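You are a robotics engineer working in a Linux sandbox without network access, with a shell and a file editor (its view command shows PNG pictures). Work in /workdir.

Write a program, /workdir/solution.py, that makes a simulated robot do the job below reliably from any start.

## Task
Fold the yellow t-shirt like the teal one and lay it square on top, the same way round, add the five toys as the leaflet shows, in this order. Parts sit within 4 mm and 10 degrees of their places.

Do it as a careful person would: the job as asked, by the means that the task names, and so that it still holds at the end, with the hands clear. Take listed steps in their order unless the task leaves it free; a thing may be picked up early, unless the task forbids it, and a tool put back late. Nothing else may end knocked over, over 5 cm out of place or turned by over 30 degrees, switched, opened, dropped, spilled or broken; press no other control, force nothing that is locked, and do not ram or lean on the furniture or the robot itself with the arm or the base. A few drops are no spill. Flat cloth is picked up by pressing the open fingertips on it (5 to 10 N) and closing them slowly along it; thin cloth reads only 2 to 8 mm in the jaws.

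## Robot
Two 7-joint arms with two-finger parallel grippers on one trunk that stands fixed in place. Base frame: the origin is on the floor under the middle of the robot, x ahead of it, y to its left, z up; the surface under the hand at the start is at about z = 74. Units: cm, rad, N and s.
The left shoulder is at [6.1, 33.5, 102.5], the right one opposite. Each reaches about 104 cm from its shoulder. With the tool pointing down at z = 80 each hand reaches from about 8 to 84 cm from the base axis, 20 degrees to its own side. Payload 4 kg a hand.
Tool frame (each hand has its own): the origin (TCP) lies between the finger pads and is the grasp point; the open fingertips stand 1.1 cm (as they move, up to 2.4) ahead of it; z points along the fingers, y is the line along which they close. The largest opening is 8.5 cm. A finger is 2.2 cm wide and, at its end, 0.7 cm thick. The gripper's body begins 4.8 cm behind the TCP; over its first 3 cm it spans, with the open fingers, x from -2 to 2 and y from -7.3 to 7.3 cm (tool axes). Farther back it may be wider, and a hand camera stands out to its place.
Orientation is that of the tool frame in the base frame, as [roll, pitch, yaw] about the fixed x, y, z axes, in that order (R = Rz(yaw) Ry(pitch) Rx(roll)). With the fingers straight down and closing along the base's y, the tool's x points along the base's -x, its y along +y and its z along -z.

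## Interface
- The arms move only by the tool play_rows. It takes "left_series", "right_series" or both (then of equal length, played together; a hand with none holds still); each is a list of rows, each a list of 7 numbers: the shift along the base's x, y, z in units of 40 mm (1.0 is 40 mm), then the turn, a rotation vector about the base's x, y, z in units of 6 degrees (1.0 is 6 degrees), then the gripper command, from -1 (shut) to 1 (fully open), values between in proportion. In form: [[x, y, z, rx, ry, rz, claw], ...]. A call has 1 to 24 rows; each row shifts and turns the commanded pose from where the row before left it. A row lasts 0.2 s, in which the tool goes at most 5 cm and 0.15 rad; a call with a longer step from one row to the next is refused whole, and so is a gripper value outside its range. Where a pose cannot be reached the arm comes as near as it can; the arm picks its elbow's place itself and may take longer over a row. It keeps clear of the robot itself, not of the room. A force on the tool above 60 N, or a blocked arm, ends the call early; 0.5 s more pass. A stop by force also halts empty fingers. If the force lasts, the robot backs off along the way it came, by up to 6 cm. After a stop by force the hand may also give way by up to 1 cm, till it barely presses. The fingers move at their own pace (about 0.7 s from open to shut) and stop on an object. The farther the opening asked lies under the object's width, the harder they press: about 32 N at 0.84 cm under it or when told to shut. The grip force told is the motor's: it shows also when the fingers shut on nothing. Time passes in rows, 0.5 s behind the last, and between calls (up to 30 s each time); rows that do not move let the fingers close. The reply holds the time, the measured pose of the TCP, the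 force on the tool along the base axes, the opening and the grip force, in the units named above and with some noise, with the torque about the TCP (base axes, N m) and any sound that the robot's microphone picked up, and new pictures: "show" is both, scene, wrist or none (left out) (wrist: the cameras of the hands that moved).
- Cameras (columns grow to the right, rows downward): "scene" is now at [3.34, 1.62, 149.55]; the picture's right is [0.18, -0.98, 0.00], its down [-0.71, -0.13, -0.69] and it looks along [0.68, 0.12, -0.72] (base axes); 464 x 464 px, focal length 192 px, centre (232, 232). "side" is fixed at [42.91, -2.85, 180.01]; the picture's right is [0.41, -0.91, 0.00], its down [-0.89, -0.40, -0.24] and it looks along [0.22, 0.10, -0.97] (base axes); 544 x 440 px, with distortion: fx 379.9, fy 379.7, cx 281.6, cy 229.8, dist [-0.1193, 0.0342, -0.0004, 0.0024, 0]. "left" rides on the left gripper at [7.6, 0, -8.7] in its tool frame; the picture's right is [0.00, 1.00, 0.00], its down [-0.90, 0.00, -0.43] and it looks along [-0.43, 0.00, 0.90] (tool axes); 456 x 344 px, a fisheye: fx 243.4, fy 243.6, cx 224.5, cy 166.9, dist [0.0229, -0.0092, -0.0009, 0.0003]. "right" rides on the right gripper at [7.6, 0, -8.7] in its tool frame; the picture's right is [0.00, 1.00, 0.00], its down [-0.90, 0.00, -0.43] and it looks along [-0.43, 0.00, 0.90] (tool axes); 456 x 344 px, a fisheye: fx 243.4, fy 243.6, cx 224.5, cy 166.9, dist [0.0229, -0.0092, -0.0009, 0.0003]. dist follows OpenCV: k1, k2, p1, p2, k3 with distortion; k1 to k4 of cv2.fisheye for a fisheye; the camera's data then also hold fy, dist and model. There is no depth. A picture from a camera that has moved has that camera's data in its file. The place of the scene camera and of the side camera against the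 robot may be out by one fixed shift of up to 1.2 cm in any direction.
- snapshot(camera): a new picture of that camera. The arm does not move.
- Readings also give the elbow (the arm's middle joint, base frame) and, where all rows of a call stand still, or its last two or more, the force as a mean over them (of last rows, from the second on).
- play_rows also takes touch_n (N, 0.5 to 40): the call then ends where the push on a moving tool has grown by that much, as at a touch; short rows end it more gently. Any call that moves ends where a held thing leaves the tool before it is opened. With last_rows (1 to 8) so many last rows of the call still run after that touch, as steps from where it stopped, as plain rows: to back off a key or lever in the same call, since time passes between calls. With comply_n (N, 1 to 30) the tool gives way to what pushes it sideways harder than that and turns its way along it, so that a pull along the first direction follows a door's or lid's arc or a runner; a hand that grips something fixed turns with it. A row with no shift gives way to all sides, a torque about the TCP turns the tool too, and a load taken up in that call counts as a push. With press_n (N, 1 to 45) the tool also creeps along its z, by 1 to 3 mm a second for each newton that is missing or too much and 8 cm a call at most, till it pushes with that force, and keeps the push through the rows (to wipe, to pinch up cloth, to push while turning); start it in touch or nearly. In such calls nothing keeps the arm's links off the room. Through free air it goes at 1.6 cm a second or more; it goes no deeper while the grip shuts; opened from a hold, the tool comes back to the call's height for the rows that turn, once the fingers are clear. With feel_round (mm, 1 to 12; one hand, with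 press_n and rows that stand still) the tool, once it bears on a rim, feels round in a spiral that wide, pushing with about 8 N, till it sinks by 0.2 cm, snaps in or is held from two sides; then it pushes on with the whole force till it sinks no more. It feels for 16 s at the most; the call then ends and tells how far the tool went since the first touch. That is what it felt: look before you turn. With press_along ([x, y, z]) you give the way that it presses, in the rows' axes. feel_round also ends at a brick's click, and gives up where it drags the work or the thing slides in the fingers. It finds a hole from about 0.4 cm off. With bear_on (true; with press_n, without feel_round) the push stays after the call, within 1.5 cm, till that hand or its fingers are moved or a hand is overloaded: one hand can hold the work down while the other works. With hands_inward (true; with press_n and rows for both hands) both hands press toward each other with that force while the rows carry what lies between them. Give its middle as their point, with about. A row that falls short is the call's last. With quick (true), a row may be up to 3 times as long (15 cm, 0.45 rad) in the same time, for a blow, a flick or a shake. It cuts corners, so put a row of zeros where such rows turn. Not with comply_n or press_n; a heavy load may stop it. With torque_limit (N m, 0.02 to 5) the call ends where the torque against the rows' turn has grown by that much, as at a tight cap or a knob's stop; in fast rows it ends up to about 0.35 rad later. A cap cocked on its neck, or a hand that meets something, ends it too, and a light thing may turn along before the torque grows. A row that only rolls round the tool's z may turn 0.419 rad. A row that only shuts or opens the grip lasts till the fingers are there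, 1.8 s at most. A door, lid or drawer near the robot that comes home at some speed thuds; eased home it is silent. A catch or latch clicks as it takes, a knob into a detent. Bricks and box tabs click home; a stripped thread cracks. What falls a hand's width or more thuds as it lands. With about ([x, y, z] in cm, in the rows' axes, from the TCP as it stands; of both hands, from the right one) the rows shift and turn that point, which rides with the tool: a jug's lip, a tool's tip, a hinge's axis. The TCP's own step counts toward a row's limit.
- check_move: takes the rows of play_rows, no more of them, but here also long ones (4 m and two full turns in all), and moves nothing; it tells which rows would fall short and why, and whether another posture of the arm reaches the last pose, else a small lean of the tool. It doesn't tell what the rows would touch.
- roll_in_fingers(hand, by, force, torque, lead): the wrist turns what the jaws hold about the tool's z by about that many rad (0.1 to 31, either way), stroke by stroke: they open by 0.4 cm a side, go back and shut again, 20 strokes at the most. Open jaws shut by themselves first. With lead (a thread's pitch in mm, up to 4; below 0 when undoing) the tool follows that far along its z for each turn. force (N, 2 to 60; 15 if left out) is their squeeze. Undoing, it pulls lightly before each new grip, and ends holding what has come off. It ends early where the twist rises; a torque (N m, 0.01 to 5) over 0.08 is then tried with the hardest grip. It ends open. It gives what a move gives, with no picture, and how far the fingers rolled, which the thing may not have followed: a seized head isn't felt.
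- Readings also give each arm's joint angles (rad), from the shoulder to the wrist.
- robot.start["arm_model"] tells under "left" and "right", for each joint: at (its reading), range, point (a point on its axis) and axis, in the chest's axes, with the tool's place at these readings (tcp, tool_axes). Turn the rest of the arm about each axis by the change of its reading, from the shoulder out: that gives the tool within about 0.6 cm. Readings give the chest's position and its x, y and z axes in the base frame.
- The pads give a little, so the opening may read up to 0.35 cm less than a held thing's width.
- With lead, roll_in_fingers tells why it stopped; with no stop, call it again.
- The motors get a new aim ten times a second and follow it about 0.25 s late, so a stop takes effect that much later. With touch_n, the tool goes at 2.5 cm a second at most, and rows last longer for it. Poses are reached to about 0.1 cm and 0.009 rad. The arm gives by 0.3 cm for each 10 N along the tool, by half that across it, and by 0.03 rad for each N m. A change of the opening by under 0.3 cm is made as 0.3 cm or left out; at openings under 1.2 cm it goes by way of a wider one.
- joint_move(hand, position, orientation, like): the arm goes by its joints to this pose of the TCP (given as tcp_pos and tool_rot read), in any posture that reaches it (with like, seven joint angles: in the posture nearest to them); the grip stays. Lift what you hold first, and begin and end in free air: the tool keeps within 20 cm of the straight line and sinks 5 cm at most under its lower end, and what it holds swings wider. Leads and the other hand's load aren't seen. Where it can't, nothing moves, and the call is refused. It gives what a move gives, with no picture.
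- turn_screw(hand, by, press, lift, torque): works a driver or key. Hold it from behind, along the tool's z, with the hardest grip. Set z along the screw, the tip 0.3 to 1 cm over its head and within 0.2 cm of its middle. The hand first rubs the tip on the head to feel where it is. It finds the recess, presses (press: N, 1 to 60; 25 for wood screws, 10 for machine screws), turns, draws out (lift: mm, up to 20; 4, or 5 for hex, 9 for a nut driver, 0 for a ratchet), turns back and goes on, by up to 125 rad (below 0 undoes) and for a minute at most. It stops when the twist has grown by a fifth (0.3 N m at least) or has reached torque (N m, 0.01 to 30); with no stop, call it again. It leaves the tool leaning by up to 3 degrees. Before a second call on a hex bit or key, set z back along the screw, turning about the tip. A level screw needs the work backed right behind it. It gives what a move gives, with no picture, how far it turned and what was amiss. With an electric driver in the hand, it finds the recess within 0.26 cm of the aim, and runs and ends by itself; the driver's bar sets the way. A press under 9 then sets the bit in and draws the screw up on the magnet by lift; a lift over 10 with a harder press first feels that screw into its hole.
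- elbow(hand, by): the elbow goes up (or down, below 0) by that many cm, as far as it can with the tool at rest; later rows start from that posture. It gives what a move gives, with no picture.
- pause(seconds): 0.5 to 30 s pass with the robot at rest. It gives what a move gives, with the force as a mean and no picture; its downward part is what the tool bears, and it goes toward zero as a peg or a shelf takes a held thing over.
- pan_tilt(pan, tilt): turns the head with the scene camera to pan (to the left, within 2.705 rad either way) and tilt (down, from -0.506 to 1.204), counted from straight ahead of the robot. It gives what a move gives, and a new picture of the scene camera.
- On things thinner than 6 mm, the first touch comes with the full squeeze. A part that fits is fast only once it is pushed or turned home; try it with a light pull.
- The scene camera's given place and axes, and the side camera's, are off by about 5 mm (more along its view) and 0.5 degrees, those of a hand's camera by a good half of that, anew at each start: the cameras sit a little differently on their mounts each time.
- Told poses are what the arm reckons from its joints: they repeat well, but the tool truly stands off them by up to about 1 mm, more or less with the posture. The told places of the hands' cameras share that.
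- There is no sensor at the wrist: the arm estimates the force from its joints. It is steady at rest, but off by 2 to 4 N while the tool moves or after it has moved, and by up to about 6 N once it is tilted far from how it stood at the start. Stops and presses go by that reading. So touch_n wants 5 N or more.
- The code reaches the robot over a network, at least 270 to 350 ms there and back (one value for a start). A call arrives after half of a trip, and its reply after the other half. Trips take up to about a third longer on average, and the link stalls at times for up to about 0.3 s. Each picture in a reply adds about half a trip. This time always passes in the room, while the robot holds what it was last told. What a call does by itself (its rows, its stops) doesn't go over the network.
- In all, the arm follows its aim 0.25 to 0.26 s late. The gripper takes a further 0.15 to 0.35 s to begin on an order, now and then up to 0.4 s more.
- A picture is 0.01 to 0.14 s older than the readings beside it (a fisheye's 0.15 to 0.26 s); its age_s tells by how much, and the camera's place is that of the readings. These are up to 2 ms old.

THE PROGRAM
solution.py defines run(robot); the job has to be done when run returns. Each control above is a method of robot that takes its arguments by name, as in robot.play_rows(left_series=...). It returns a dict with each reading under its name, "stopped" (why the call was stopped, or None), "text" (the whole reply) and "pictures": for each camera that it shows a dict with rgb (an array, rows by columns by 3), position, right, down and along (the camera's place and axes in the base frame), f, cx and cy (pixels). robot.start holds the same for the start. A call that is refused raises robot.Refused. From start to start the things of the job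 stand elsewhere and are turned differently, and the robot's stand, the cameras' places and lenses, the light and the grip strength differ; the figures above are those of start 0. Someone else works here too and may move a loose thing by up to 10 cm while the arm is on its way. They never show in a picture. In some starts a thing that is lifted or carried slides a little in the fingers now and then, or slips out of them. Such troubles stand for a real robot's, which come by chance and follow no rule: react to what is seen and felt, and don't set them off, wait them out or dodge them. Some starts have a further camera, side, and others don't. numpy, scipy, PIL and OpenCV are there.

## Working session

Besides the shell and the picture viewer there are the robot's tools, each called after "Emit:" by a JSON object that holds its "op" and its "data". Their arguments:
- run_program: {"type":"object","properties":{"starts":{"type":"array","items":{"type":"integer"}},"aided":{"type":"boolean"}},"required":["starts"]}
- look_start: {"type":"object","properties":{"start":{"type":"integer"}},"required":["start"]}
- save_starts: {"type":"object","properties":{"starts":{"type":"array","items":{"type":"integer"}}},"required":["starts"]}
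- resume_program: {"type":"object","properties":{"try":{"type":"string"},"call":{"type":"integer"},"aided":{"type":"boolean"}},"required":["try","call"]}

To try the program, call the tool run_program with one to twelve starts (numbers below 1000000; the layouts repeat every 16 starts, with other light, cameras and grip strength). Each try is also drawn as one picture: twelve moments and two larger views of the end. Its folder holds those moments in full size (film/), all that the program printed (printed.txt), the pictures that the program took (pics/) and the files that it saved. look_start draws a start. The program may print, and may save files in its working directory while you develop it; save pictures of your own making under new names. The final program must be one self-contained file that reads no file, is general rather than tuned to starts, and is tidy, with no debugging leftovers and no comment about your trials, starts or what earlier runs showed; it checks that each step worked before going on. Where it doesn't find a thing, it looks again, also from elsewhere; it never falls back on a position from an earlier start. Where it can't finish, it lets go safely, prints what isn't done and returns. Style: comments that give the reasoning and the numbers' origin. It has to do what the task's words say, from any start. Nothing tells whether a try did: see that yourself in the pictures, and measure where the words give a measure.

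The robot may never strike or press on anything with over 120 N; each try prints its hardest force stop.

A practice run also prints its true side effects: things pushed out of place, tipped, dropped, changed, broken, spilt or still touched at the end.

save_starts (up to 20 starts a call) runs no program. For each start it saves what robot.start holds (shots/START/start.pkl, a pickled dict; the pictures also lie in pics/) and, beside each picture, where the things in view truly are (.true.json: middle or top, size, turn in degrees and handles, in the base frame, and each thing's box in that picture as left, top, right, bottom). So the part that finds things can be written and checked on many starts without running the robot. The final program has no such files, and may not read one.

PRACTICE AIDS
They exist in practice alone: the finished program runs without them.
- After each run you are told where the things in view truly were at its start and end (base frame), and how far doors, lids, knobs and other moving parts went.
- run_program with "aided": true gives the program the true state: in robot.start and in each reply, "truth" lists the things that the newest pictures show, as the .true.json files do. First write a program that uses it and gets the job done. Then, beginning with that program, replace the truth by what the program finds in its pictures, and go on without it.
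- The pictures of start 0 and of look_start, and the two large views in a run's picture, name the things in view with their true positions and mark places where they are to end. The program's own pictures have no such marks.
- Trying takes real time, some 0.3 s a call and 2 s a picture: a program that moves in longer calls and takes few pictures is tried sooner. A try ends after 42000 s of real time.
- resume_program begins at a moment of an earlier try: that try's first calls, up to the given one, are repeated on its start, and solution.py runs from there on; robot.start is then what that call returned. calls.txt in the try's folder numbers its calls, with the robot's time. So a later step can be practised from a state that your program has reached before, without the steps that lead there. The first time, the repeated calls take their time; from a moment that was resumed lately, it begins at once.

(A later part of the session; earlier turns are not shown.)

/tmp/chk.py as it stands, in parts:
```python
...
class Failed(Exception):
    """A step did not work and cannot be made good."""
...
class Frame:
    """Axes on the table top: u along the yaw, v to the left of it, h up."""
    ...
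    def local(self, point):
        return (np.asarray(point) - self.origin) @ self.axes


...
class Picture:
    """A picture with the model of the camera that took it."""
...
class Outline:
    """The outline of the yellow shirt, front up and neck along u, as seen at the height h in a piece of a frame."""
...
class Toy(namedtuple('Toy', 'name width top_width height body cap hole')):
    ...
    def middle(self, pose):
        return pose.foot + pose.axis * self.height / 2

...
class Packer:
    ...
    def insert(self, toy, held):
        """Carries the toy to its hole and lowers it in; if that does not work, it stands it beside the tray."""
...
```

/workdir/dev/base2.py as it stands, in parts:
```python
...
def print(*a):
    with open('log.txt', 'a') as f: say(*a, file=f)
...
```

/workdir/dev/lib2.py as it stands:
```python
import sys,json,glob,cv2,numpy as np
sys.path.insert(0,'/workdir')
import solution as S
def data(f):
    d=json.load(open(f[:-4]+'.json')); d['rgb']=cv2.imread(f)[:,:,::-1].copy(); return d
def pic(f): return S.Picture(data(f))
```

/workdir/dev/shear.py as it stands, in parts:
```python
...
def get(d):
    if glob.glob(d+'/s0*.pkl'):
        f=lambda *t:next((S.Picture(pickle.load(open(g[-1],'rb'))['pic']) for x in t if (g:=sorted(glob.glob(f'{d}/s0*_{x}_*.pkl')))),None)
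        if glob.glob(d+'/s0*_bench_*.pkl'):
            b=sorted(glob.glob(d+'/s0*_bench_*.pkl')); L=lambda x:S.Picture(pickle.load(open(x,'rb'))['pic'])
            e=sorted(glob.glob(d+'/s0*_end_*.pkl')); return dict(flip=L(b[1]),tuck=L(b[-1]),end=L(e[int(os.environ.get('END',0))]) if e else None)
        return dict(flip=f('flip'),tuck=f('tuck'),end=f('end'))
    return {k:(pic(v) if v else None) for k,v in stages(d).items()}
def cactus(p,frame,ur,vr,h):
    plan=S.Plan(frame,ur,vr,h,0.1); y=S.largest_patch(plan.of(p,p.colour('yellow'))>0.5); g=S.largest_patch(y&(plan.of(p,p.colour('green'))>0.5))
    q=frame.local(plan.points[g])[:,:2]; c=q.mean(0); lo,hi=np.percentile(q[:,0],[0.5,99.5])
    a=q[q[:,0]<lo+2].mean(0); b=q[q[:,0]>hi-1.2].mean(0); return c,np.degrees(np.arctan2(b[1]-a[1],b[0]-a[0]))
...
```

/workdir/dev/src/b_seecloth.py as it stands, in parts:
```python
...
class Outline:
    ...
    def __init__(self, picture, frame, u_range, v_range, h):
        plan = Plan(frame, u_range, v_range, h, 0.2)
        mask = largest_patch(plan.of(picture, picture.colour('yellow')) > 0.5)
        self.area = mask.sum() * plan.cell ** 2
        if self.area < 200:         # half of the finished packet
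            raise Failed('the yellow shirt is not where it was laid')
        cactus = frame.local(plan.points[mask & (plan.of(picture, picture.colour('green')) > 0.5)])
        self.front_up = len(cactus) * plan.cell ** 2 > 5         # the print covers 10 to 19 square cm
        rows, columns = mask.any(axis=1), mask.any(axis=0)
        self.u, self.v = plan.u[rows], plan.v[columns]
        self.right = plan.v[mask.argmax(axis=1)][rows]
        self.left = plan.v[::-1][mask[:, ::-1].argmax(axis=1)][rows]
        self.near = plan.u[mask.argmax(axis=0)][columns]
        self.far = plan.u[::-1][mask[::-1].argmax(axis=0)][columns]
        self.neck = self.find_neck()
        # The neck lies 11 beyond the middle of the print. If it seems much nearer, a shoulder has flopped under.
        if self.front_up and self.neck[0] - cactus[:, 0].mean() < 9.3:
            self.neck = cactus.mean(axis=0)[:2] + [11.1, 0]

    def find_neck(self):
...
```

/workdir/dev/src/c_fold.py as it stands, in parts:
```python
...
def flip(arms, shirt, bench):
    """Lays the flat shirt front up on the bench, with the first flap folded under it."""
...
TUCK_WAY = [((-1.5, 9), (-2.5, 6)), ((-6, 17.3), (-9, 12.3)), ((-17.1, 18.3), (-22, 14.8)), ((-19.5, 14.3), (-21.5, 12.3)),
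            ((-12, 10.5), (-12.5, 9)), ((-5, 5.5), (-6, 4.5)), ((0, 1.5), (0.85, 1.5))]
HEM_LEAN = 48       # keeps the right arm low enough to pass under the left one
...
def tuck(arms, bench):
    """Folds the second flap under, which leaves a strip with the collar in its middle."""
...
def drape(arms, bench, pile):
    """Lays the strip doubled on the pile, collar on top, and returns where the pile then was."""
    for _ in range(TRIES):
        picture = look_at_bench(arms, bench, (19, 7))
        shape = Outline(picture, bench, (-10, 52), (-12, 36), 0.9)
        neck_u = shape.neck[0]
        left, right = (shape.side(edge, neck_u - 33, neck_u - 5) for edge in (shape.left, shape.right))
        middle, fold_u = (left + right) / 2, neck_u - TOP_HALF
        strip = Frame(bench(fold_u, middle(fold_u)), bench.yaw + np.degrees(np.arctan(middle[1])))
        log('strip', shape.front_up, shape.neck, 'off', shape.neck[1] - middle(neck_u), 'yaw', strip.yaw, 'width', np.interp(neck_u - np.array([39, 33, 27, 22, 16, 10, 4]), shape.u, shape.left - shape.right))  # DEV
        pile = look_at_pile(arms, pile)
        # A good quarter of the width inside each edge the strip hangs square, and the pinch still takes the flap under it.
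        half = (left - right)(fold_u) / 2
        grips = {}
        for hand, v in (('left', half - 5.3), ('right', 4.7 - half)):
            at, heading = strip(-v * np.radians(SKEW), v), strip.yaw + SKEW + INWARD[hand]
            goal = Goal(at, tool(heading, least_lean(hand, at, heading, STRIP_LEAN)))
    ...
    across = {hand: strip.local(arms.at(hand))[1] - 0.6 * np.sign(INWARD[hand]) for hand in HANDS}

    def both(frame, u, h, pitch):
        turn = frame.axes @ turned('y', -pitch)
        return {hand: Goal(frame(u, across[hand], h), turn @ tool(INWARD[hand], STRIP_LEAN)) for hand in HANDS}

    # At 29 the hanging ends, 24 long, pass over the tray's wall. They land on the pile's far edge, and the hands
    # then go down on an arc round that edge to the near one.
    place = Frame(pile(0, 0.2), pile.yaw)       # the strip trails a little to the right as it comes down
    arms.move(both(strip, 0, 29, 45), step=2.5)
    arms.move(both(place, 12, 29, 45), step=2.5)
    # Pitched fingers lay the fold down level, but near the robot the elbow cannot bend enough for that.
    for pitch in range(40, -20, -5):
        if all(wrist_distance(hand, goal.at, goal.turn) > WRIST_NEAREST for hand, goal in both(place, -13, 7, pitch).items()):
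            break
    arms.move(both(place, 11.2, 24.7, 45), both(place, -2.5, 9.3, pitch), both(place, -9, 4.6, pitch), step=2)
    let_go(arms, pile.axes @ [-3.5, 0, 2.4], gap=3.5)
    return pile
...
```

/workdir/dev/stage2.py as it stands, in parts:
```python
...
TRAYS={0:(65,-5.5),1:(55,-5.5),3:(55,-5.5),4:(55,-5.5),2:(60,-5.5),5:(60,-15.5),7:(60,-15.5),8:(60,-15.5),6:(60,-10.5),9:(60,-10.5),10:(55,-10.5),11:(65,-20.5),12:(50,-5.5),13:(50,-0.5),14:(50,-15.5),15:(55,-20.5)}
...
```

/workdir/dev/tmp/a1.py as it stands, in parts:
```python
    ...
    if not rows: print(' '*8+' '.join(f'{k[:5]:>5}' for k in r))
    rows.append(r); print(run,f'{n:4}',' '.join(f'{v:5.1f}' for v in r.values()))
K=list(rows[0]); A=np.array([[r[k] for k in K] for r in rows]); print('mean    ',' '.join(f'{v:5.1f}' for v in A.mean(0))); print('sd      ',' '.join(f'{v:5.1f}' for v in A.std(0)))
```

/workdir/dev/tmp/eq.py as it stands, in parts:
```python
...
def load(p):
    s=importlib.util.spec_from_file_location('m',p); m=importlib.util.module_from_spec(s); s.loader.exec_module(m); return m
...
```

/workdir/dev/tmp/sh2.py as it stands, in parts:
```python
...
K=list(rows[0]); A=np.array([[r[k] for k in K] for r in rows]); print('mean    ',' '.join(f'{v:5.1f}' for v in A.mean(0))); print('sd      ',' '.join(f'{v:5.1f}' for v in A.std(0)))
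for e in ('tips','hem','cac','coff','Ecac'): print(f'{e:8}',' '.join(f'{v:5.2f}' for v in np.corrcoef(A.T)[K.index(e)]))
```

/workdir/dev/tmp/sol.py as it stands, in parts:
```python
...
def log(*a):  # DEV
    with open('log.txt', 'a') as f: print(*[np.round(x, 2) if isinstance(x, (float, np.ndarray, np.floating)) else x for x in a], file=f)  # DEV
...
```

View /workdir/view/end.png

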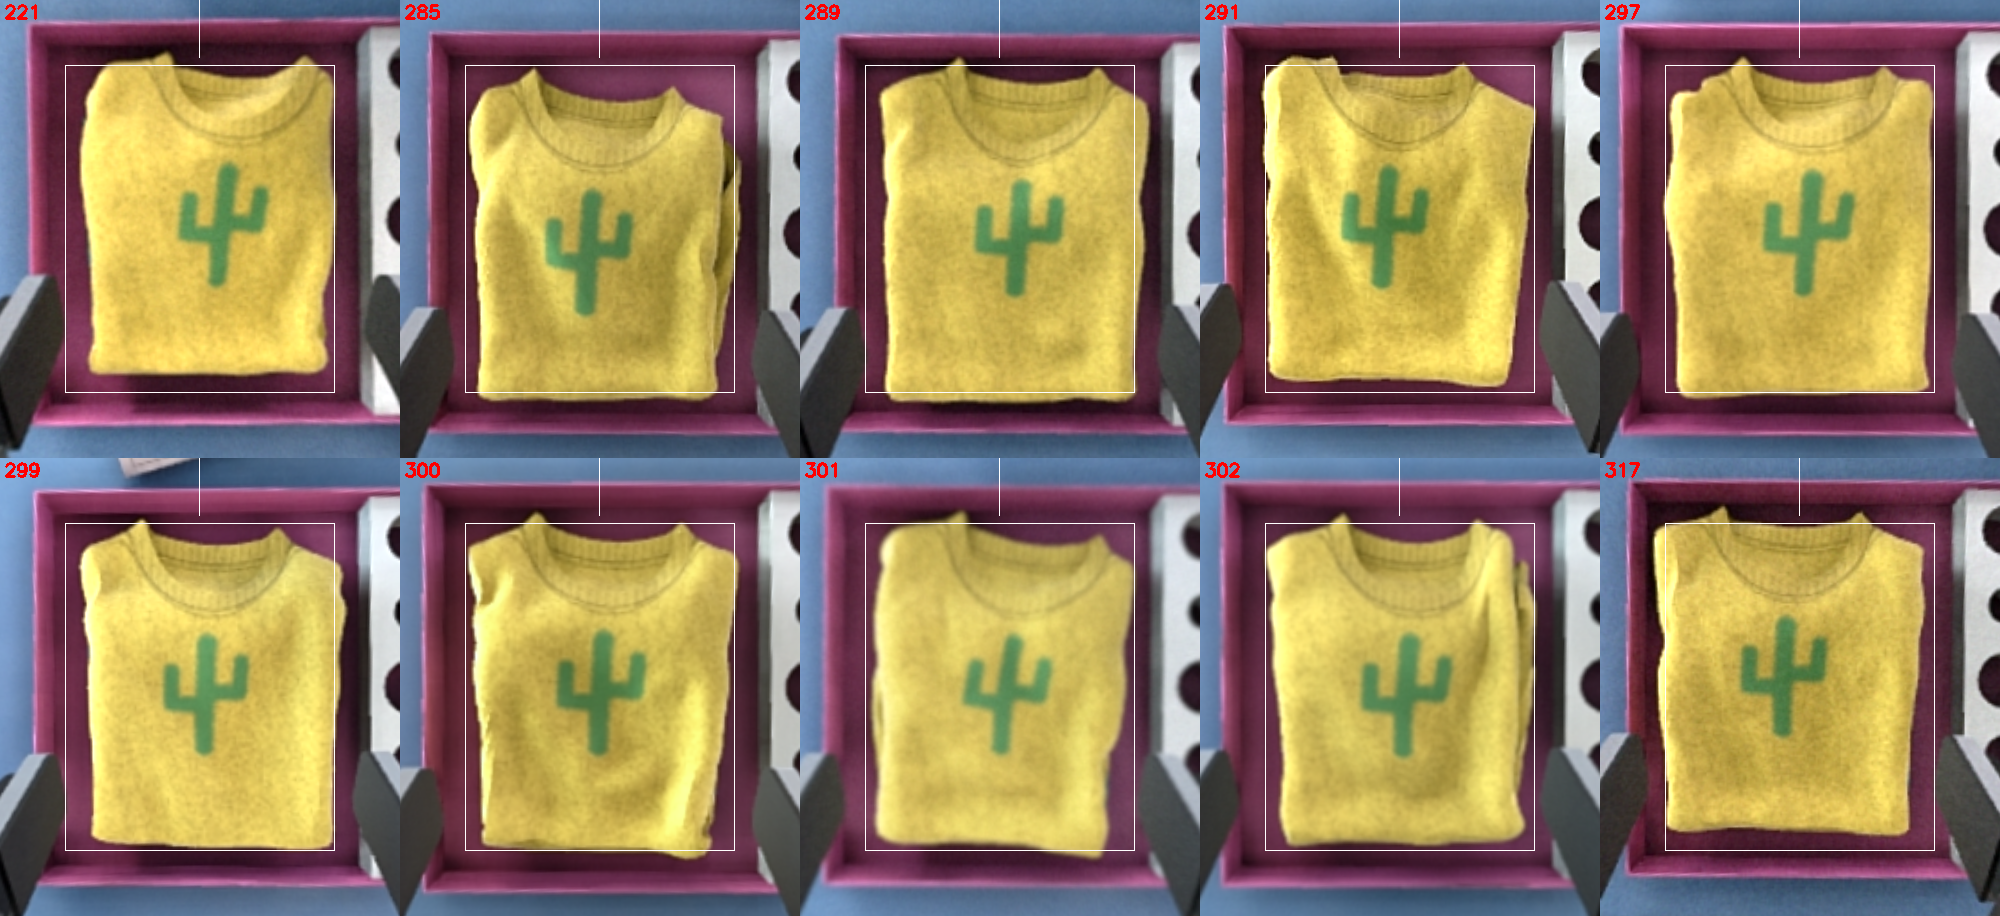

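```bash
cd /workdir && cat > /tmp/rg.py <<'E'
import pickle,numpy as np,itertools,glob,re
rows=pickle.load(open('/tmp/rows.pkl','rb'))
ds=sorted(glob.glob('/workdir/runs/037_*'))+sorted(glob.glob('/workdir/runs/038_*'))
import sys; sys.path.insert(0,'/workdir/dev')
T={0:(65,-5.5),1:(55,-5.5),3:(55,-5.5),4:(55,-5.5),2:(60,-5.5),5:(60,-15.5),7:(60,-15.5),8:(60,-15.5),6:(60,-10.5),9:(60,-10.5),10:(55,-10.5),11:(65,-20.5),12:(50,-5.5),13:(50,-0.5),14:(50,-15.5),15:(55,-20.5)}
out=[]
for d,r in zip(ds,rows):
    t=open(d+'/log.txt').read(); n=int(d.split('start')[1])
    neck=eval(re.findall(r"TRUTH end yellow.*'neck': (\[[^\]]*\])",t)[-1]); cen=eval(re.findall(r"TRUTH end yellow[^\[]*(\[[^\]]*\])",t)[-1])
    pl=re.findall(r"pile \[\s*([-\d.]+)\s+([-\d.]+)",t)[-1]
    ty=T[n%16][1]+3.2; r['Tneck']=neck[1]-ty; r['Tcen']=cen[1]-ty; r['perr']=float(pl[1])-ty; r['perrx']=float(pl[0])-T[n%16][0]+0.1; r['Tu']=neck[0]-T[n%16][0]+0.1
    r['ty']=ty; r['tx']=T[n%16][0]
    print(d[-12:],' '.join(f'{k} {r[k]:5.1f}' for k in ('Tneck','Eneck','Tcen','Emid','perr','perrx','Tu','off','coff','yaw','ty')))
    if not (d.endswith('038_start275') or d.endswith('038_start297')): out.append(r)
y=np.array([r['Tneck'] for r in out]); print('mean',y.mean(),'sd',y.std())
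K=['off','coff','yaw','cac','tips','hem','f_right','f_yaw','perr','ty','tx','wid','taper']
res=[]
for m in (1,2,3):
    for ks in itertools.combinations(K,m):
        X=np.array([[1]+[r[k] for k in ks] for r in out]); b=np.linalg.lstsq(X,y,rcond=None)[0]; H=X@np.linalg.pinv(X)
        res.append((m,np.sqrt(np.mean(((y-X@b)/(1-np.diag(H)))**2)),ks,np.round(b,2)))
for m in (1,2,3):
    for x in sorted([r for r in res if r[0]==m],key=lambda r:r[1])[:5]: print(x)
E
python3 /tmp/rg.py; python3 dev/laym.py 037 6
```

```text
037_start221 Tneck  -2.3 Eneck  -2.2 Tcen  -0.4 Emid  -0.7 perr   0.0 perrx   0.6 Tu  10.8 off  -1.0 coff  -0.6 yaw   2.9 ty   2.7
037_start285 Tneck   0.1 Eneck  -0.2 Tcen   0.1 Emid  -0.3 perr  -0.2 perrx  -0.4 Tu  10.0 off  -0.4 coff   0.6 yaw   5.3 ty   2.7
037_start289 Tneck  -1.5 Eneck  -1.8 Tcen  -0.4 Emid  -0.8 perr  -0.5 perrx  -0.4 Tu  11.4 off  -1.0 coff  -0.4 yaw   4.8 ty  -2.3
037_start291 Tneck   0.5 Eneck   1.2 Tcen   0.4 Emid   0.6 perr   0.3 perrx   0.1 Tu  11.1 off   0.3 coff   0.6 yaw   4.0 ty  -2.3
037_start297 Tneck  -1.1 Eneck  -1.2 Tcen  -0.1 Emid  -0.1 perr   0.0 perrx  -0.1 Tu  10.8 off  -0.5 coff  -0.3 yaw   4.4 ty  -7.3
037_start299 Tneck  -0.2 Eneck  -0.6 Tcen  -0.6 Emid  -0.9 perr  -0.4 perrx  -0.1 Tu  10.9 off   0.1 coff  -0.0 yaw   3.4 ty -17.3
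037_start300 Tneck  -0.6 Eneck  -0.6 Tcen  -0.1 Emid   0.1 perr  -0.1 perrx  -0.2 Tu  10.8 off  -0.5 coff  -0.2 yaw   3.7 ty  -2.3
037_start301 Tneck  -2.1 Eneck  -1.8 Tcen   0.0 Emid   0.7 perr   0.3 perrx  -0.1 Tu  10.7 off  -0.8 coff  -0.5 yaw   6.0 ty   2.7
037_start302 Tneck  -1.0 Eneck  -0.8 Tcen  -0.3 Emid  -0.1 perr   0.3 perrx   0.1 Tu  10.5 off  -1.4 coff  -0.5 yaw   3.0 ty -12.3
037_start317 Tneck   0.8 Eneck   0.8 Tcen   0.8 Emid   0.9 perr   0.3 perrx   0.4 Tu  11.6 off  -0.4 coff   0.1 yaw   4.1 ty   2.7
038_start221 Tneck  -3.4 Eneck  -2.8 Tcen  -0.5 Emid  -0.7 perr   0.0 perrx   0.3 Tu  10.2 off  -1.3 coff  -1.5 yaw   3.4 ty   2.7
038_start275 Tneck   1.0 Eneck   1.4 Tcen   1.5 Emid   2.1 perr   0.4 perrx  -0.3 Tu  10.3 off   0.0 coff  -0.7 yaw  -3.2 ty  -2.3
038_start283 Tneck   1.4 Eneck   1.4 Tcen   0.8 Emid   0.8 perr   0.0 perrx  -0.4 Tu  10.5 off   0.5 coff   0.4 yaw  -3.2 ty -17.3
038_start285 Tneck   0.0 Eneck  -0.2 Tcen  -0.1 Emid  -0.2 perr  -0.2 perrx  -0.4 Tu   9.8 off  -0.2 coff   0.4 yaw   1.0 ty   2.7
038_start286 Tneck  -1.8 Eneck  -2.0 Tcen   0.0 Emid  -0.3 perr  -0.2 perrx  -0.1 Tu  11.4 off  -1.2 coff  -1.0 yaw   2.8 ty -12.3
038_start288 Tneck  -0.1 Eneck  -0.0 Tcen  -0.1 Emid   0.3 perr   0.0 perrx  -0.4 Tu  11.2 off   0.3 coff  -0.3 yaw   1.0 ty  -2.3
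038_start289 Tneck  -0.7 Eneck  -1.2 Tcen  -0.1 Emid  -0.8 perr  -0.5 perrx  -0.4 Tu  12.0 off  -0.4 coff  -0.3 yaw   2.6 ty  -2.3
038_start293 Tneck  -0.3 Eneck  -0.2 Tcen   0.2 Emid   0.0 perr  -0.2 perrx   0.4 Tu  11.5 off   0.2 coff  -0.3 yaw   1.9 ty -12.3
038_start297 Tneck   1.5 Eneck   1.6 Tcen   1.0 Emid   0.9 perr   0.0 perrx  -0.1 Tu  10.3 off  -0.7 coff  -0.8 yaw   1.4 ty  -7.3
038_start300 Tneck  -1.4 Eneck  -1.6 Tcen  -0.1 Emid  -0.1 perr  -0.1 perrx  -0.2 Tu  10.9 off  -0.3 coff  -1.0 yaw   3.2 ty  -2.3
038_start301 Tneck  -2.8 Eneck  -2.4 Tcen  -0.5 Emid   0.3 perr   0.3 perrx  -0.1 Tu  10.9 off  -1.1 coff  -0.9 yaw   4.9 ty   2.7
038_start302 Tneck  -3.2 Eneck  -2.4 Tcen  -0.5 Emid   0.6 perr   0.3 perrx   0.1 Tu  10.6 off  -1.1 coff  -1.5 yaw   2.5 ty -12.3
mean -0.985 sd 1.2931647226861704
(1, np.float64(0.6367189477786448), ('coff',), array([-0.31,  1.89]))
(1, np.float64(0.8748730834417283), ('off',), array([-0.06,  1.84]))
(1, np.float64(1.2274470119073366), ('tx',), array([-7.23,  0.12]))
(1, np.float64(1.2603609379162677), ('f_yaw',), array([-0.42, -0.32]))
(1, np.float64(1.30029434242901), ('yaw',), array([-0.13, -0.28]))
(2, np.float64(0.514339846596827), ('coff', 'yaw'), array([ 0.24,  1.8 , -0.19]))
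(2, np.float64(0.5283192205311734), ('coff', 'f_yaw'), array([-0.  ,  1.77, -0.2 ]))
(2, np.float64(0.5531071311183658), ('off', 'coff'), array([-0.08,  0.81,  1.38]))
(2, np.float64(0.5624372670538559), ('coff', 'ty'), array([-0.49,  1.91, -0.04]))
(2, np.float64(0.5758241684801388), ('coff', 'tips'), array([0.11, 2.21, 0.14]))
(3, np.float64(0.5065788120541111), ('coff', 'f_yaw', 'ty'), array([-0.2 ,  1.81, -0.15, -0.03]))
(3, np.float64(0.5081177497344488), ('off', 'coff', 'yaw'), array([ 0.21,  0.5 ,  1.51, -0.13]))
(3, np.float64(0.5146541168056373), ('coff', 'yaw', 'ty'), array([-0.01,  1.83, -0.14, -0.03]))
(3, np.float64(0.5246443847267809), ('coff', 'yaw', 'tx'), array([-1.13,  1.74, -0.16,  0.02]))
(3, np.float64(0.5247110637597224), ('off', 'coff', 'ty'), array([-0.26,  0.62,  1.51, -0.03]))
221 ll [12.8 -1.9] true [10.8 -2.3] L  8.8 R -10.0 | lr [12.9  0.2] true [10.8 -2.3] L 11.4 R  -8.8 | er [10.9 -2.4] true [10.8 -2.3] L  8.4 R  -9.6
285 ll [ 8.2 -0.2] true [9.7 0.3] L  9.2 R -10.6 | lr [ 8.3 -0.2] true [9.7 0.3] L 10.8 R -10.2 | er [ 9.1 -0.2] true [10.   0.1] L  9.4 R -10.0
289 ll [11.6 -0.9] true [11.4 -1.5] L  9.0 R -10.0 | lr [12.1 -0.8] true [11.4 -1.5] L  9.4 R -10.8 | er [10.3 -1.8] true [11.4 -1.5] L  8.4 R -10.6
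291 ll [12.4  0.5] true [11.1  0.6] L 10.0 R -10.0 | lr [12.1  2.2] true [11.1  0.6] L 11.4 R  -9.2 | er [10.7  1. ] true [11.1  0.5] L  9.8 R  -9.6
297 ll [13.8 -1.4] true [10.7 -1. ] L  9.4 R -10.2 | lr [13.7 -0.1] true [10.7 -1. ] L 11.8 R -10.0 | er [10.3 -1. ] true [10.8 -1.1] L  9.6 R  -9.4
299 ll [12.9 -0.3] true [10.8 -0.2] L  9.0 R -12.2 | lr [12.7  0.5] true [10.8 -0.2] L 10.0 R  -9.0 | er [10.1 -0.6] true [10.9 -0.2] L  8.4 R -10.4
300 ll [12.2 -0.6] true [10.8 -0.5] L 10.0 R -10.6 | lr [12.2 -0.1] true [10.8 -0.5] L 10.4 R -10.4 | er [10.4 -0.6] true [10.8 -0.6] L  9.4 R  -9.8
301 ll [12.4 -1.5] true [10.7 -2.1] L  8.8 R -10.6 | lr [11.1  0.1] true [10.7 -2.1] L  9.8 R  -9.6 | er [10.2 -1.8] true [10.7 -2.1] L  9.0 R  -9.6
302 ll [12.4 -1.6] true [10.6 -1. ] L  9.0 R -11.4 | lr [ 9.4 -1.4] true [10.5 -1. ] L 10.4 R -10.4 | er [10.4 -1. ] true [10.5 -1. ] L  9.4 R  -9.6
317 ll [11.8  0.5] true [11.5  0.9] L 10.2 R -10.0 | lr [12.2  1.9] true [11.5  0.9] L 11.6 R  -9.0 | er [11.2  0.8] true [11.6  0.8] L 10.6 R  -8.8
```

```bash
cd /workdir && cat > /tmp/rg2.py <<'E'
import sys,re,itertools; sys.path.insert(0,'/workdir/dev')
from shear import *
rows=[]
for d in sorted(glob.glob('/workdir/runs/037_*'))+sorted(glob.glob('/workdir/runs/038_*')):
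    n=int(d.split('start')[1]); t=TRAYS[n%16]; pile=S.Frame((t[0]-0.1,t[1]+3.2)); P=get(d)
    bench=S.Frame((max(pile.origin[0]-17,46.5),pile.origin[1]+21.5)); r={}
    a=S.Outline(P['flip'],bench,(-10,52),(-10,42),0.7); ca,aa=cactus(P['flip'],bench,(10,45),(-12,36),0.7)
    b=S.Outline(P['tuck'],bench,(-10,52),(-12,36),0.9); cb,ab=cactus(P['tuck'],bench,(10,45),(-12,36),0.9)
    e=lambda s,edge,u:np.median(edge[abs(s.u-u)<2])
    r['nv']=a.neck[1]; r['cv']=ca[1]; r['c-n']=ca[1]-a.neck[1]; r['ang']=aa
    r['nR1']=a.neck[1]-e(a,a.right,a.neck[0]-5); r['cR1']=ca[1]-e(a,a.right,ca[0]); r['mR1']=e(a,a.right,a.neck[0]-22); r['hR1']=e(a,a.right,a.neck[0]-37)
    r['dn']=b.neck[1]-a.neck[1]; r['dc']=cb[1]-ca[1]; r['dR']=e(b,b.right,cb[0])-e(a,a.right,ca[0]); r['dRm']=e(b,b.right,b.neck[0]-22)-r['mR1']; r['dRh']=e(b,b.right,b.neck[0]-37)-r['hR1']
    r['nR2']=b.neck[1]-e(b,b.right,b.neck[0]-5); r['nL2']=e(b,b.left,b.neck[0]-5)-b.neck[1]
    r['cR2']=cb[1]-e(b,b.right,cb[0]); r['cL2']=e(b,b.left,cb[0])-cb[1]
    log=open(d+'/log.txt').read(); r['dv']=float(re.findall(r"flipped True \[[^\]]*\] \S+ (\S+)",log)[-1])
    neck=eval(re.findall(r"TRUTH end yellow.*'neck': (\[[^\]]*\])",log)[-1]); r['Tn']=neck[1]-t[1]-3.2
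    if not rows: print(' '*8+' '.join(f'{k:>5}' for k in r))
    rows.append(r); print(d[-12:-9],d[-3:],' '+' '.join(f'{v:5.1f}' for v in r.values()))
K=list(rows[0]); A=np.array([[r[k] for k in K] for r in rows]); print('mean    ',' '.join(f'{v:5.1f}' for v in A.mean(0))); print('sd      ',' '.join(f'{v:5.1f}' for v in A.std(0)))
for e in ('cR2','cL2','nR2','nL2','dR','dc','Tn'): print(f'{e:8}',' '.join(f'{v:5.2f}' for v in np.corrcoef(A.T)[K.index(e)]))
pickle.dump(rows,open('/tmp/rows2.pkl','wb'))
E
python3 /tmp/rg2.py; python3 dev/stage2.py 037 flip 5; python3 dev/stage2.py 037 tuck 5; python3 -c "
import cv2,numpy as np
a=cv2.imread('view/flip.png');b=cv2.imread('view/tuck.png');h=a.shape[0]//2
cv2.imwrite('view/r1.png',cv2.resize(np.vstack([a[:h],b[:h],a[h:],b[h:]]),None,fx=0.85,fy=0.85,interpolation=cv2.INTER_AREA))"
```

```text
           nv    cv   c-n   ang   nR1   cR1   mR1   hR1    dn    dc    dR   dRm   dRh   nR2   nL2   cR2   cL2    dv    Tn
037 221    7.8   7.3  -0.5   0.4   8.6   8.4  -1.6  -2.4  -0.8  -0.5   0.5   0.4   0.4   7.4   9.0   7.4   9.1  -2.9  -2.3
037 285    7.8   7.3  -0.5   1.2   9.6   9.5  -2.6  -3.4  -0.2   0.3   1.2   0.6  -0.2   8.1   8.1   8.6   7.2  -3.9   0.1
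037 289    8.4   7.4  -1.0   0.9  10.2   9.4  -2.6  -3.2  -1.0  -0.2   1.0   1.0  -0.0   8.0   9.2   8.1   8.7  -4.3  -1.5
037 291    8.0   7.4  -0.6   0.5   9.8   9.4  -2.4  -3.0   0.2   0.3   0.8   0.6   0.6   8.8   7.8   8.9   7.5  -3.5   0.5
037 297    9.6   8.6  -1.0   3.0  11.2  10.2  -2.0  -2.4  -1.0  -0.6   1.4   1.0   0.6   8.4   9.2   8.1   8.9  -4.4  -1.1
037 299    7.8   7.0  -0.8   0.7  10.0   9.2  -2.8  -3.4  -0.2  -0.1   1.0   0.8   0.6   8.4   8.0   8.1   8.1  -3.8  -0.2
037 300    8.0   7.4  -0.6   1.4   9.4   9.3  -2.8  -3.4  -0.8  -0.5   1.0   1.2   1.0   7.6   8.7   7.8   8.7  -4.3  -0.6
037 301    9.0   8.2  -0.8   1.7   9.8   9.4  -1.8  -3.0  -0.6  -0.7   1.2   0.8   0.6   7.8   9.0   7.5   8.9  -4.5  -2.1
037 302    8.6   8.7   0.1  -1.1   9.2   9.3  -1.2  -2.0  -0.8  -0.6   1.0   1.2   1.0   7.0   9.4   7.7   8.7  -3.3  -1.0
037 317    8.2   7.9  -0.3   1.5   9.4   9.3  -1.6  -3.0  -0.2  -0.1   0.8   0.4   1.0   8.2   8.2   8.4   8.0  -3.6   0.8
038 221    7.8   6.5  -1.3   1.1   8.8   7.7  -1.6  -2.0  -0.6  -0.2   0.8   0.5  -0.0   7.2   8.8   6.7  10.8  -2.5  -3.4
038 275    9.0   8.3  -0.7   1.0  10.5   9.5  -0.6   0.2  -0.6  -0.0   1.4   1.0   1.2   8.4   9.0   8.1   9.6  -1.3   1.0
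038 283    6.8   6.4  -0.4  -6.7   9.6   8.6  -1.6  -0.6  -0.4   0.5   0.4   0.6   0.6   8.4   8.0   8.6   7.8   0.0   1.4
038 285    7.6   7.5  -0.1  -0.6   9.4   9.1  -1.6  -1.6  -0.4   0.2   0.6   0.4   0.2   8.2   8.7   8.7   7.9  -1.6   0.0
038 286    7.8   6.6  -1.2   1.9   9.8   8.6  -2.4  -2.6  -1.2  -0.5   1.0   0.6  -0.4   7.2   9.0   7.2   9.4  -3.0  -1.8
038 288    8.6   7.5  -1.1   3.1  10.6   9.1  -1.4  -1.0  -0.4   0.0   1.2   1.0   0.6   8.6   8.0   7.9   8.3  -2.1  -0.1
038 289    8.4   7.8  -0.6   0.5  10.4   9.4  -1.9  -3.2  -0.8  -0.6   0.6   0.8   1.0   8.4   8.6   8.2   8.8  -3.8  -0.7
038 293    7.8   6.8  -1.0   1.4  10.4   9.4  -2.4  -2.2  -0.6  -0.4   1.2   0.8   0.2   8.4   8.0   7.8   8.4  -2.6  -0.3
038 297    9.2   8.1  -1.1  -7.1  10.6   9.5  -1.2  -1.0  -0.8  -0.1   1.8   1.4   1.8   8.0   9.2   7.6   9.4  -2.8   1.5
038 300    7.8   7.0  -0.8  -1.1   9.8   9.0  -2.2  -2.4  -0.2  -0.7   0.8   0.4  -0.0   8.2   8.4   7.5   9.3  -2.8  -1.4
038 301    9.6   8.5  -1.1   2.3  10.2   9.3  -1.2  -2.2  -0.8  -0.4   1.6   1.0   0.8   7.6   9.0   7.2   9.4  -4.3  -2.8
038 302    8.8   8.3  -0.5  -0.7   9.4   8.5  -0.2  -1.8  -0.4  -0.9   1.0   1.0   2.6   7.6   8.8   6.7   9.6  -2.7  -3.2
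mean       8.3   7.6  -0.7   0.2   9.8   9.1  -1.8  -2.3  -0.6  -0.3   1.0   0.8   0.6   8.0   8.6   7.9   8.8  -3.1  -0.8
sd         0.7   0.7   0.4   2.5   0.6   0.5   0.7   1.0   0.3   0.4   0.3   0.3   0.7   0.5   0.5   0.6   0.8   1.1   1.4
cR2      -0.28 -0.06  0.42 -0.12  0.24  0.53 -0.36 -0.07  0.42  0.69 -0.23 -0.17 -0.20  0.71 -0.47  1.00 -0.86  0.11  0.78
cL2       0.37  0.11 -0.49  0.05 -0.07 -0.44  0.43  0.27 -0.51 -0.57  0.24  0.19  0.19 -0.57  0.62 -0.86  1.00  0.01 -0.62
nR2      -0.06 -0.08 -0.03 -0.03  0.59  0.49 -0.19  0.10  0.54  0.48  0.00 -0.10  0.00  1.00 -0.65  0.71 -0.57  0.18  0.65
nL2       0.57  0.54 -0.07 -0.01  0.01  0.05  0.36  0.13 -0.78 -0.54  0.33  0.44  0.19 -0.65  1.00 -0.47  0.62 -0.25 -0.43
dR        0.77  0.53 -0.47  0.11  0.62  0.53  0.18  0.18 -0.27 -0.17  1.00  0.70  0.27  0.00  0.33 -0.23  0.24 -0.33  0.05
dc       -0.44 -0.37  0.14 -0.28 -0.02 -0.02 -0.13  0.26  0.49  1.00 -0.17 -0.26 -0.24  0.48 -0.54  0.69 -0.57  0.47  0.67
Tn       -0.20 -0.05  0.29 -0.43  0.34  0.47 -0.12  0.29  0.35  0.67  0.05  0.09  0.08  0.65 -0.43  0.78 -0.62  0.37  1.00
```

View /workdir/view/r1.png

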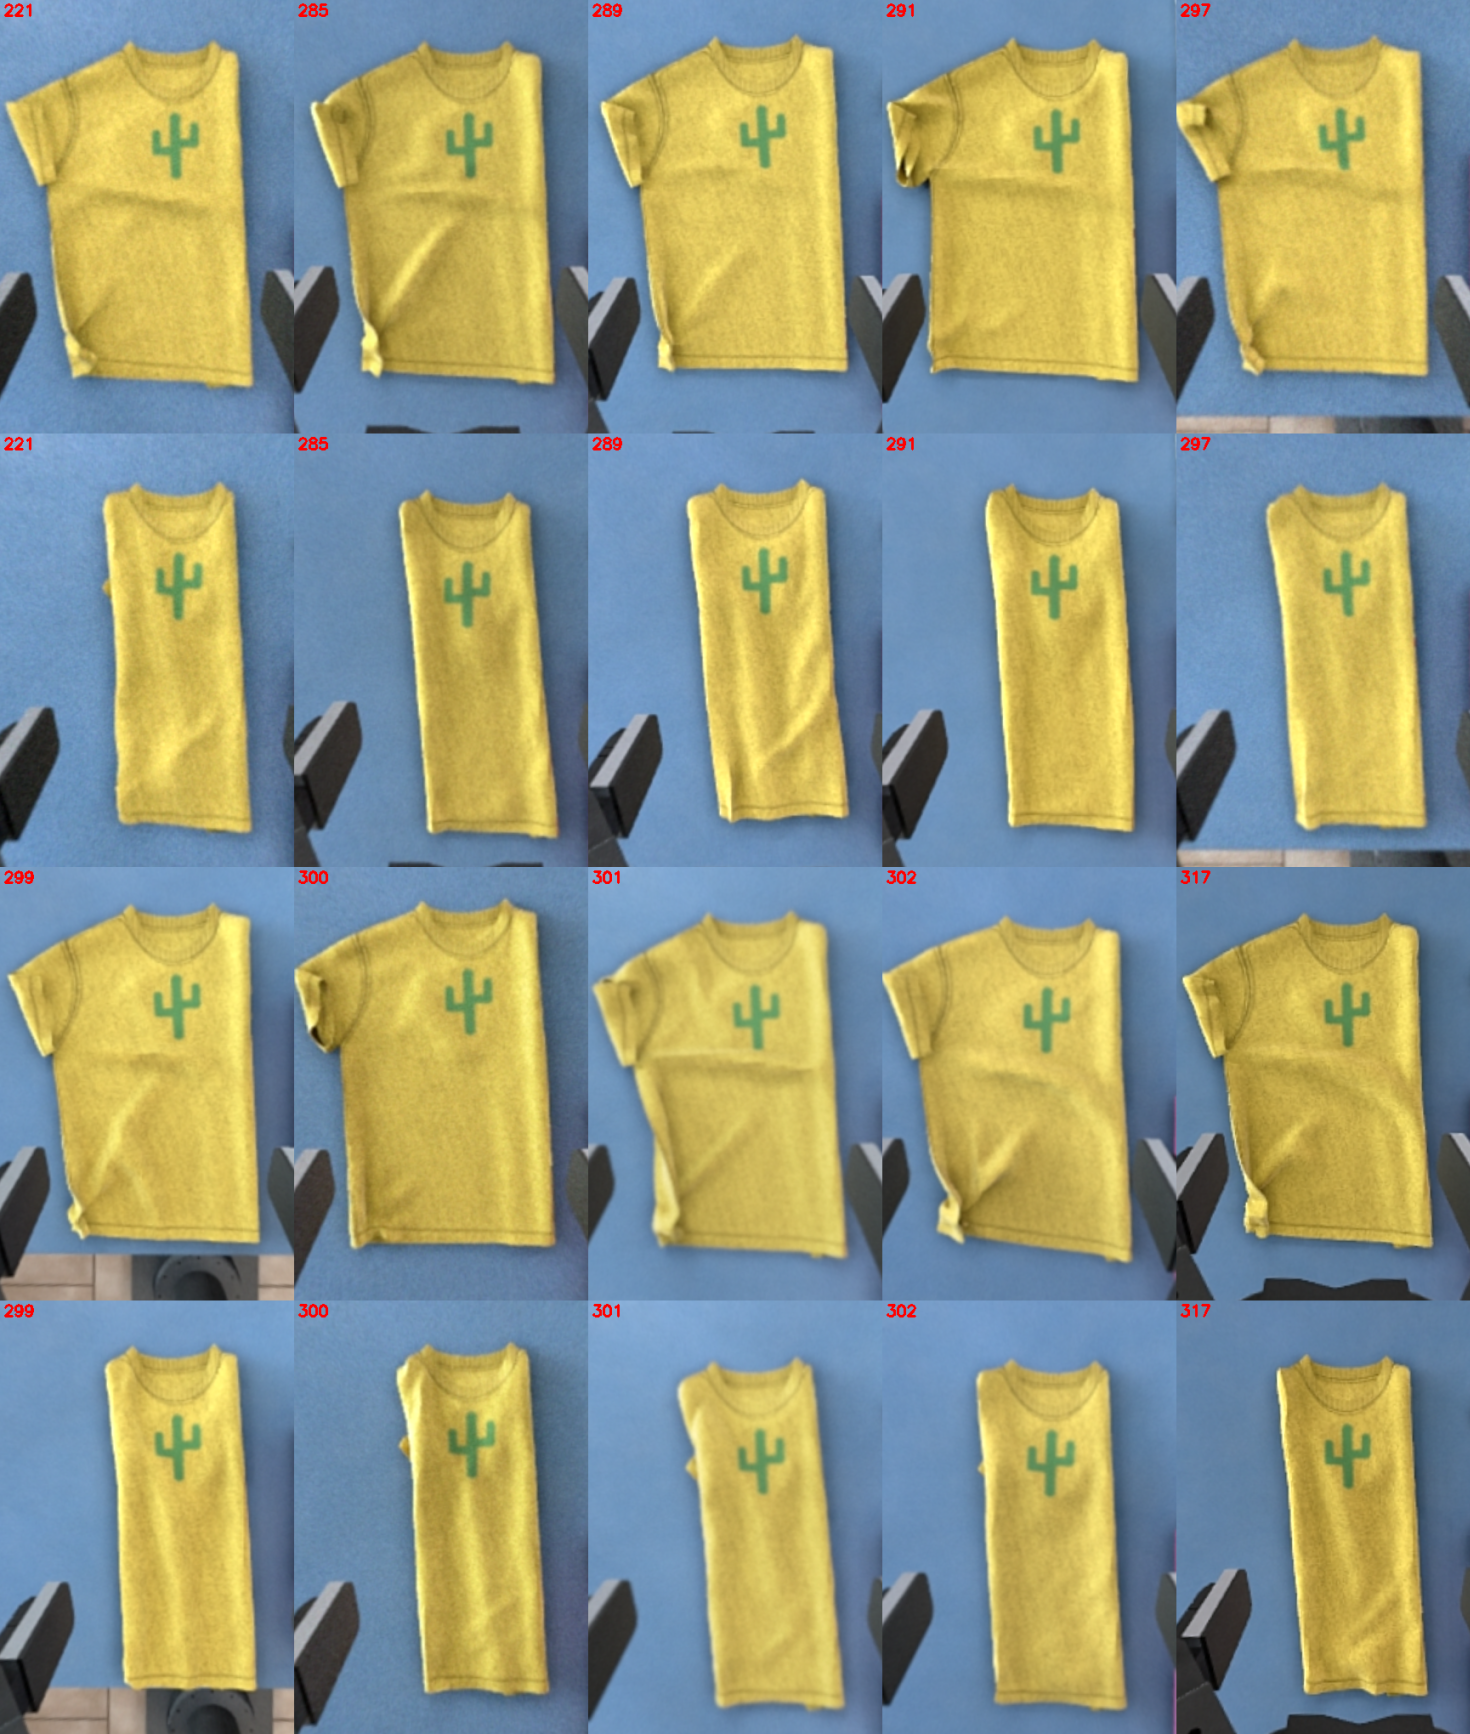

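```bash
cd /workdir && cat > /tmp/rg3.py <<'E'
import sys,re; sys.path.insert(0,'/workdir/dev')
from shear import *
np.set_printoptions(precision=1,suppress=True,linewidth=200)
R=[]
for d in sorted(glob.glob('/workdir/runs/037_*'))+sorted(glob.glob('/workdir/runs/038_*')):
    n=int(d.split('start')[1]); t=TRAYS[n%16]; pile=S.Frame((t[0]-0.1,t[1]+3.2))
    bench=S.Frame((max(pile.origin[0]-17,46.5),pile.origin[1]+21.5)); b=sorted(glob.glob(d+'/s0*_bench_*.pkl')); o=[]
    for f,h,vr in ((b[1],0.7,(-10,42)),(b[-1],0.9,(-12,36))):
        D=pickle.load(open(f,'rb')); T={x['name']:x for x in D['truth']}['yellow t-shirt']; p=S.Picture(D['pic'])
        s=S.Outline(p,bench,(-10,52),vr,h); tn=bench.local(T['neck']); o+=[s.neck[0]-tn[0],s.neck[1]-tn[1],tn[1]]
    R.append(o); print(d[-12:],np.array(o),round(o[5]-o[2],1),[l for l in open(d+'/log.txt') if l.startswith('shut')][1].strip()[22:])
print(np.mean(R,0),np.std(R,0))
E
python3 /tmp/rg3.py
```

```text
037_start221 [-0.1  0.5  7.3 -0.2  0.5  6.5] -0.8  [85.5 40.8 74.3] 0.47 3.4 r [48.7 38.4 74.1] 0.32 20.5
037_start285 [ 0.1 -0.   7.8 -0.  -0.   7.6] -0.2  [85.5 40.7 74.2] 0.39 11.3 r [49.3 37.2 74.1] 0.28 39.6
037_start289 [-1.3  0.3  8.1 -1.3 -0.   7.4] -0.7  [86.2 36.4 74.1] 0.36 39.9 r [50.2 32.4 74.2] 0.64 4.3
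037_start291 [-0.7  0.1  7.9 -0.8  0.1  8.1] 0.2  [85.7 36.  74.1] 0.41 19.5 r [49.6 32.7 74. ] 0.3 28.5
037_start297 [-0.7  0.4  9.2 -0.6  0.3  8.3] -0.9  [85.9 32.5 74.1] 0.45 6.0 r [49.8 28.6 74.2] 0.56 7.7
037_start299 [-0.5 -0.   7.8 -0.5 -0.1  7.7] -0.1  [87.3 20.7 74.3] 0.39 8.2 r [51.2 17.4 74.2] 0.47 4.1
037_start300 [-0.6  0.1  7.9 -0.6  0.1  7.1] -0.8  [86.5 36.  74.2] 0.44 27.9 r [49.  31.9 74.2] 0.56 4.4
037_start301 [-0.4  0.1  8.9 -0.6  0.3  8.1] -0.8  [84.8 42.  74.2] 0.36 5.3 r [48.6 37.8 74.2] 0.52 2.9
037_start302 [-0.   0.4  8.2 -0.   0.5  7.3] -0.9  [84.2 26.7 74.2] 0.6 2.9 r [49.6 23.7 74.1] 0.32 22.6
037_start317 [-0.7 -0.1  8.3 -0.6 -0.1  8.1] -0.2  [84.9 41.4 74.2] 0.32 37.0 r [49.7 38.1 74.2] 0.28 36.7
038_start221 [-0.1  0.4  7.4 -0.2  0.5  6.7] -0.7  l [86.5 40.8 74.4] 0.36 20.6 r [49.9 38.9 74.1] 0.32 20.9
038_start275 [-0.2  0.2  8.8 -0.2  0.2  8.2] -0.6  [85.  36.9 74.2] 0.33 38.7 r [49.8 36.  74.3] 0.63 5.7
038_start283 [-1.  -0.5  7.3 -1.  -0.5  6.9] -0.4  [85.6 19.9 74.2] 0.4 7.1 r [50.5 20.3 74.3] 0.52 5.8
038_start285 [ 0.1 -0.1  7.7 -0.  -0.1  7.3] -0.4  [85.3 40.5 74.2] 0.45 9.4 r [49.9 39.3 74.1] 0.28 39.6
038_start286 [-0.7  0.2  7.6 -0.8 -0.1  6.7] -0.9  [85.8 25.8 74.2] 0.41 13.1 r [49.9 23.  74.1] 0.44 6.4
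038_start288 [-0.4 -0.1  8.7 -0.6 -0.   8.2] -0.5  [85.7 36.6 74.2] 0.42 9.3 r [50.8 34.9 74.2] 0.61 3.7
038_start289 [-1.4  0.1  8.3 -1.4 -0.   7.6] -0.7  [85.2 36.6 74.2] 0.44 7.7 r [50.3 32.9 74.1] 0.33 24.4
038_start293 [-0.6 -0.3  8.1 -0.7 -0.3  7.5] -0.6  [86.3 25.6 74.2] 0.53 4.7 r [50.4 23.7 74.1] 0.33 29.2
038_start297 [-0.7  0.4  8.8 -0.7  0.3  8.1] -0.7  [85.4 32.4 74.1] 0.45 3.9 r [50.1 30.  74.3] 0.73 8.7
038_start300 [-0.5  0.1  7.7 -0.5  0.1  7.5] -0.2  l [85.9 35.7 74.2] 0.48 5.9 r [49.7 33.4 74.2] 0.4 5.8
038_start301 [-0.4  0.3  9.3 -0.6  0.3  8.5] -0.8  [86.2 42.6 74.2] 0.4 8.0 r [49.4 38.6 74.2] 0.49 5.3
038_start302 [-0.1  0.6  8.2 -0.1  0.6  7.8] -0.4  [84.5 26.7 74.2] 0.44 3.5 r [49.  24.7 74.4] 0.72 3.5
[-0.5  0.1  8.2 -0.6  0.1  7.6] [0.4 0.3 0.6 0.4 0.3 0.6]
```

```bash
cd /workdir && python3 - <<'E'
p='dev/src/c_fold.py'
s=open(p).read()
s=s.replace("((-5, 5.5), (-6, 4.5)), ((0, 1.5), (0.85, 1.5))]","((-5, 5.5), (-6, 4.5)), ((0.85, 1.5), (0.85, 1.5))]")
s=s.replace("""    place = Frame(pile(0, 0.2), pile.yaw)       # the strip trails a little to the right as it comes down
""","""    # The strip trails 0.2 to the right as it comes down. If its flaps are uneven, the collar swings out on the side
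    # where the print lies off the strip's middle, so it is the print that is aimed at the pile's middle.
    place = Frame(pile(0, 0.2 - np.clip(shape.cactus[1] - middle(shape.cactus[0]), -1, 1)), pile.yaw)
    log('place', pile.local(place.origin)[1])  # DEV
""")
s=s.replace("""        shape = Outline(picture, bench, (-10, 52), (-12, 36), 0.9)
        neck_u = shape.neck[0]
""","""        shape = Outline(picture, bench, (-10, 52), (-12, 36), 0.9)
        if not shape.front_up:
            raise Failed('the second fold came to lie over the front')
        neck_u = shape.neck[0]
""")
open(p,'w').write(s)
p='dev/src/b_seecloth.py'
s=open(p).read()
s=s.replace("""        if self.front_up and self.neck[0] - cactus[:, 0].mean() < 9.3:
            self.neck = cactus.mean(axis=0)[:2] + [11.1, 0]
""","""        self.cactus = cactus.mean(axis=0)[:2] if self.front_up else None
        if self.front_up and self.neck[0] - self.cactus[0] < 9.3:
            self.neck = self.cactus + [11.1, 0]
""")
open(p,'w').write(s)
E
grep -n "cactus" dev/src/*.py | cut -c1-170; cat dev/x_fold.py | head -30; cat dev/src/f_run.py
```

```text
dev/src/b_seecloth.py:54:        cactus = frame.local(plan.points[mask & (plan.of(picture, picture.colour('green')) > 0.5)])
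dev/src/b_seecloth.py:55:        self.front_up = len(cactus) * plan.cell ** 2 > 5         # the print covers 10 to 19 square cm
dev/src/b_seecloth.py:64:        self.cactus = cactus.mean(axis=0)[:2] if self.front_up else None
dev/src/b_seecloth.py:65:        if self.front_up and self.neck[0] - self.cactus[0] < 9.3:
dev/src/b_seecloth.py:66:            self.neck = self.cactus + [11.1, 0]
dev/src/c_fold.py:248:    place = Frame(pile(0, 0.2 - np.clip(shape.cactus[1] - middle(shape.cactus[0]), -1, 1)), pile.yaw)
IDS = {(77.9, 41.2): 0, (68.3, 42.2): 1, (70.1, 43.5): 2, (67.3, 39.9): 3, (65.6, 42.5): 4, (72.8, 36.1): 5, (72.9, 40.0): 6, (67.6, 33.2): 7, (66.7, 29.1): 8, (73.8, 36.0): 9, (65.6, 34.9): 10, (75.4, 28.4): 11, (56.4, 43.8): 12, (59.9, 46.6): 13, (58.8, 33.3): 14, (64.4, 29.7): 15}
def layout(robot):
    TRUTH.update({t['name']: t for t in robot.start['truth']})
    c = np.array(TRUTH['yellow t-shirt']['centre'][:2]); return IDS[min(IDS, key=lambda k: np.linalg.norm(c - k))]
def run(robot):
    arms = Arms(robot); k = layout(robot); V.update(VARIANTS.get(k, {})); log(k, V)
    try:
        pile = fold(arms)
        print(check_packet(arms, pile))
        g = arms.viewpoint('right', pile(0, 0, 5), 30, lean=28)
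        arms.move({'right': g._replace(at=g.at + [-6, 0, 0]), 'left': arms.viewpoint('left', pile(0, 5, 4), 30, heading=-75, lean=78)}); arms.picture('left', 'endC')
    except Failed as e:
        print('FAILED', e); info(arms, 'failed'); arms.picture('scene', 'failed'); retire(arms)


# ---------------------------------------------------------------- the job

def retire(arms):
    """Sets down by touch whatever the hands still hold, opens them and lifts them clear."""
    holding = [hand for hand in HANDS if arms.opening(hand) > arms.gap[hand] + 0.1]
    if holding:
        arms.attempt({hand: at_height(Goal(arms.at(hand)), TABLE + 2) for hand in holding}, step=0.5, touch_n=6)
    arms.attempt({**{hand: Goal(gap=min(arms.opening(hand) + 2, OPEN)) for hand in HANDS}, 'rows': 4},
                 {hand: over(Goal(arms.at(hand)), ABOVE + 5) for hand in HANDS}, step=2)


def run(robot):
    arms = Arms(robot)
    undone = 'the yellow shirt is not folded onto the teal one, and no toy is in'
    try:
        pile = fold(arms)
        flaws = check_packet(arms, pile)
        if flaws:
            print(f"Not done: the yellow shirt lies on the teal one, but not neatly ({'; '.join(flaws)}).")
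        else:
            print('The yellow shirt lies folded on the teal one.')
        undone = 'not all the toys are in'
        Packer(arms, pile).run()
        print('The five toys are in their holes.')
        info(arms, 'DONE')  # DEV
    except (Failed, robot.Refused) as reason:
        print(f'Not done: {undone} ({reason}).')
        info(arms, 'failed'); arms.picture('scene', 'failed')  # DEV
        retire(arms)
```

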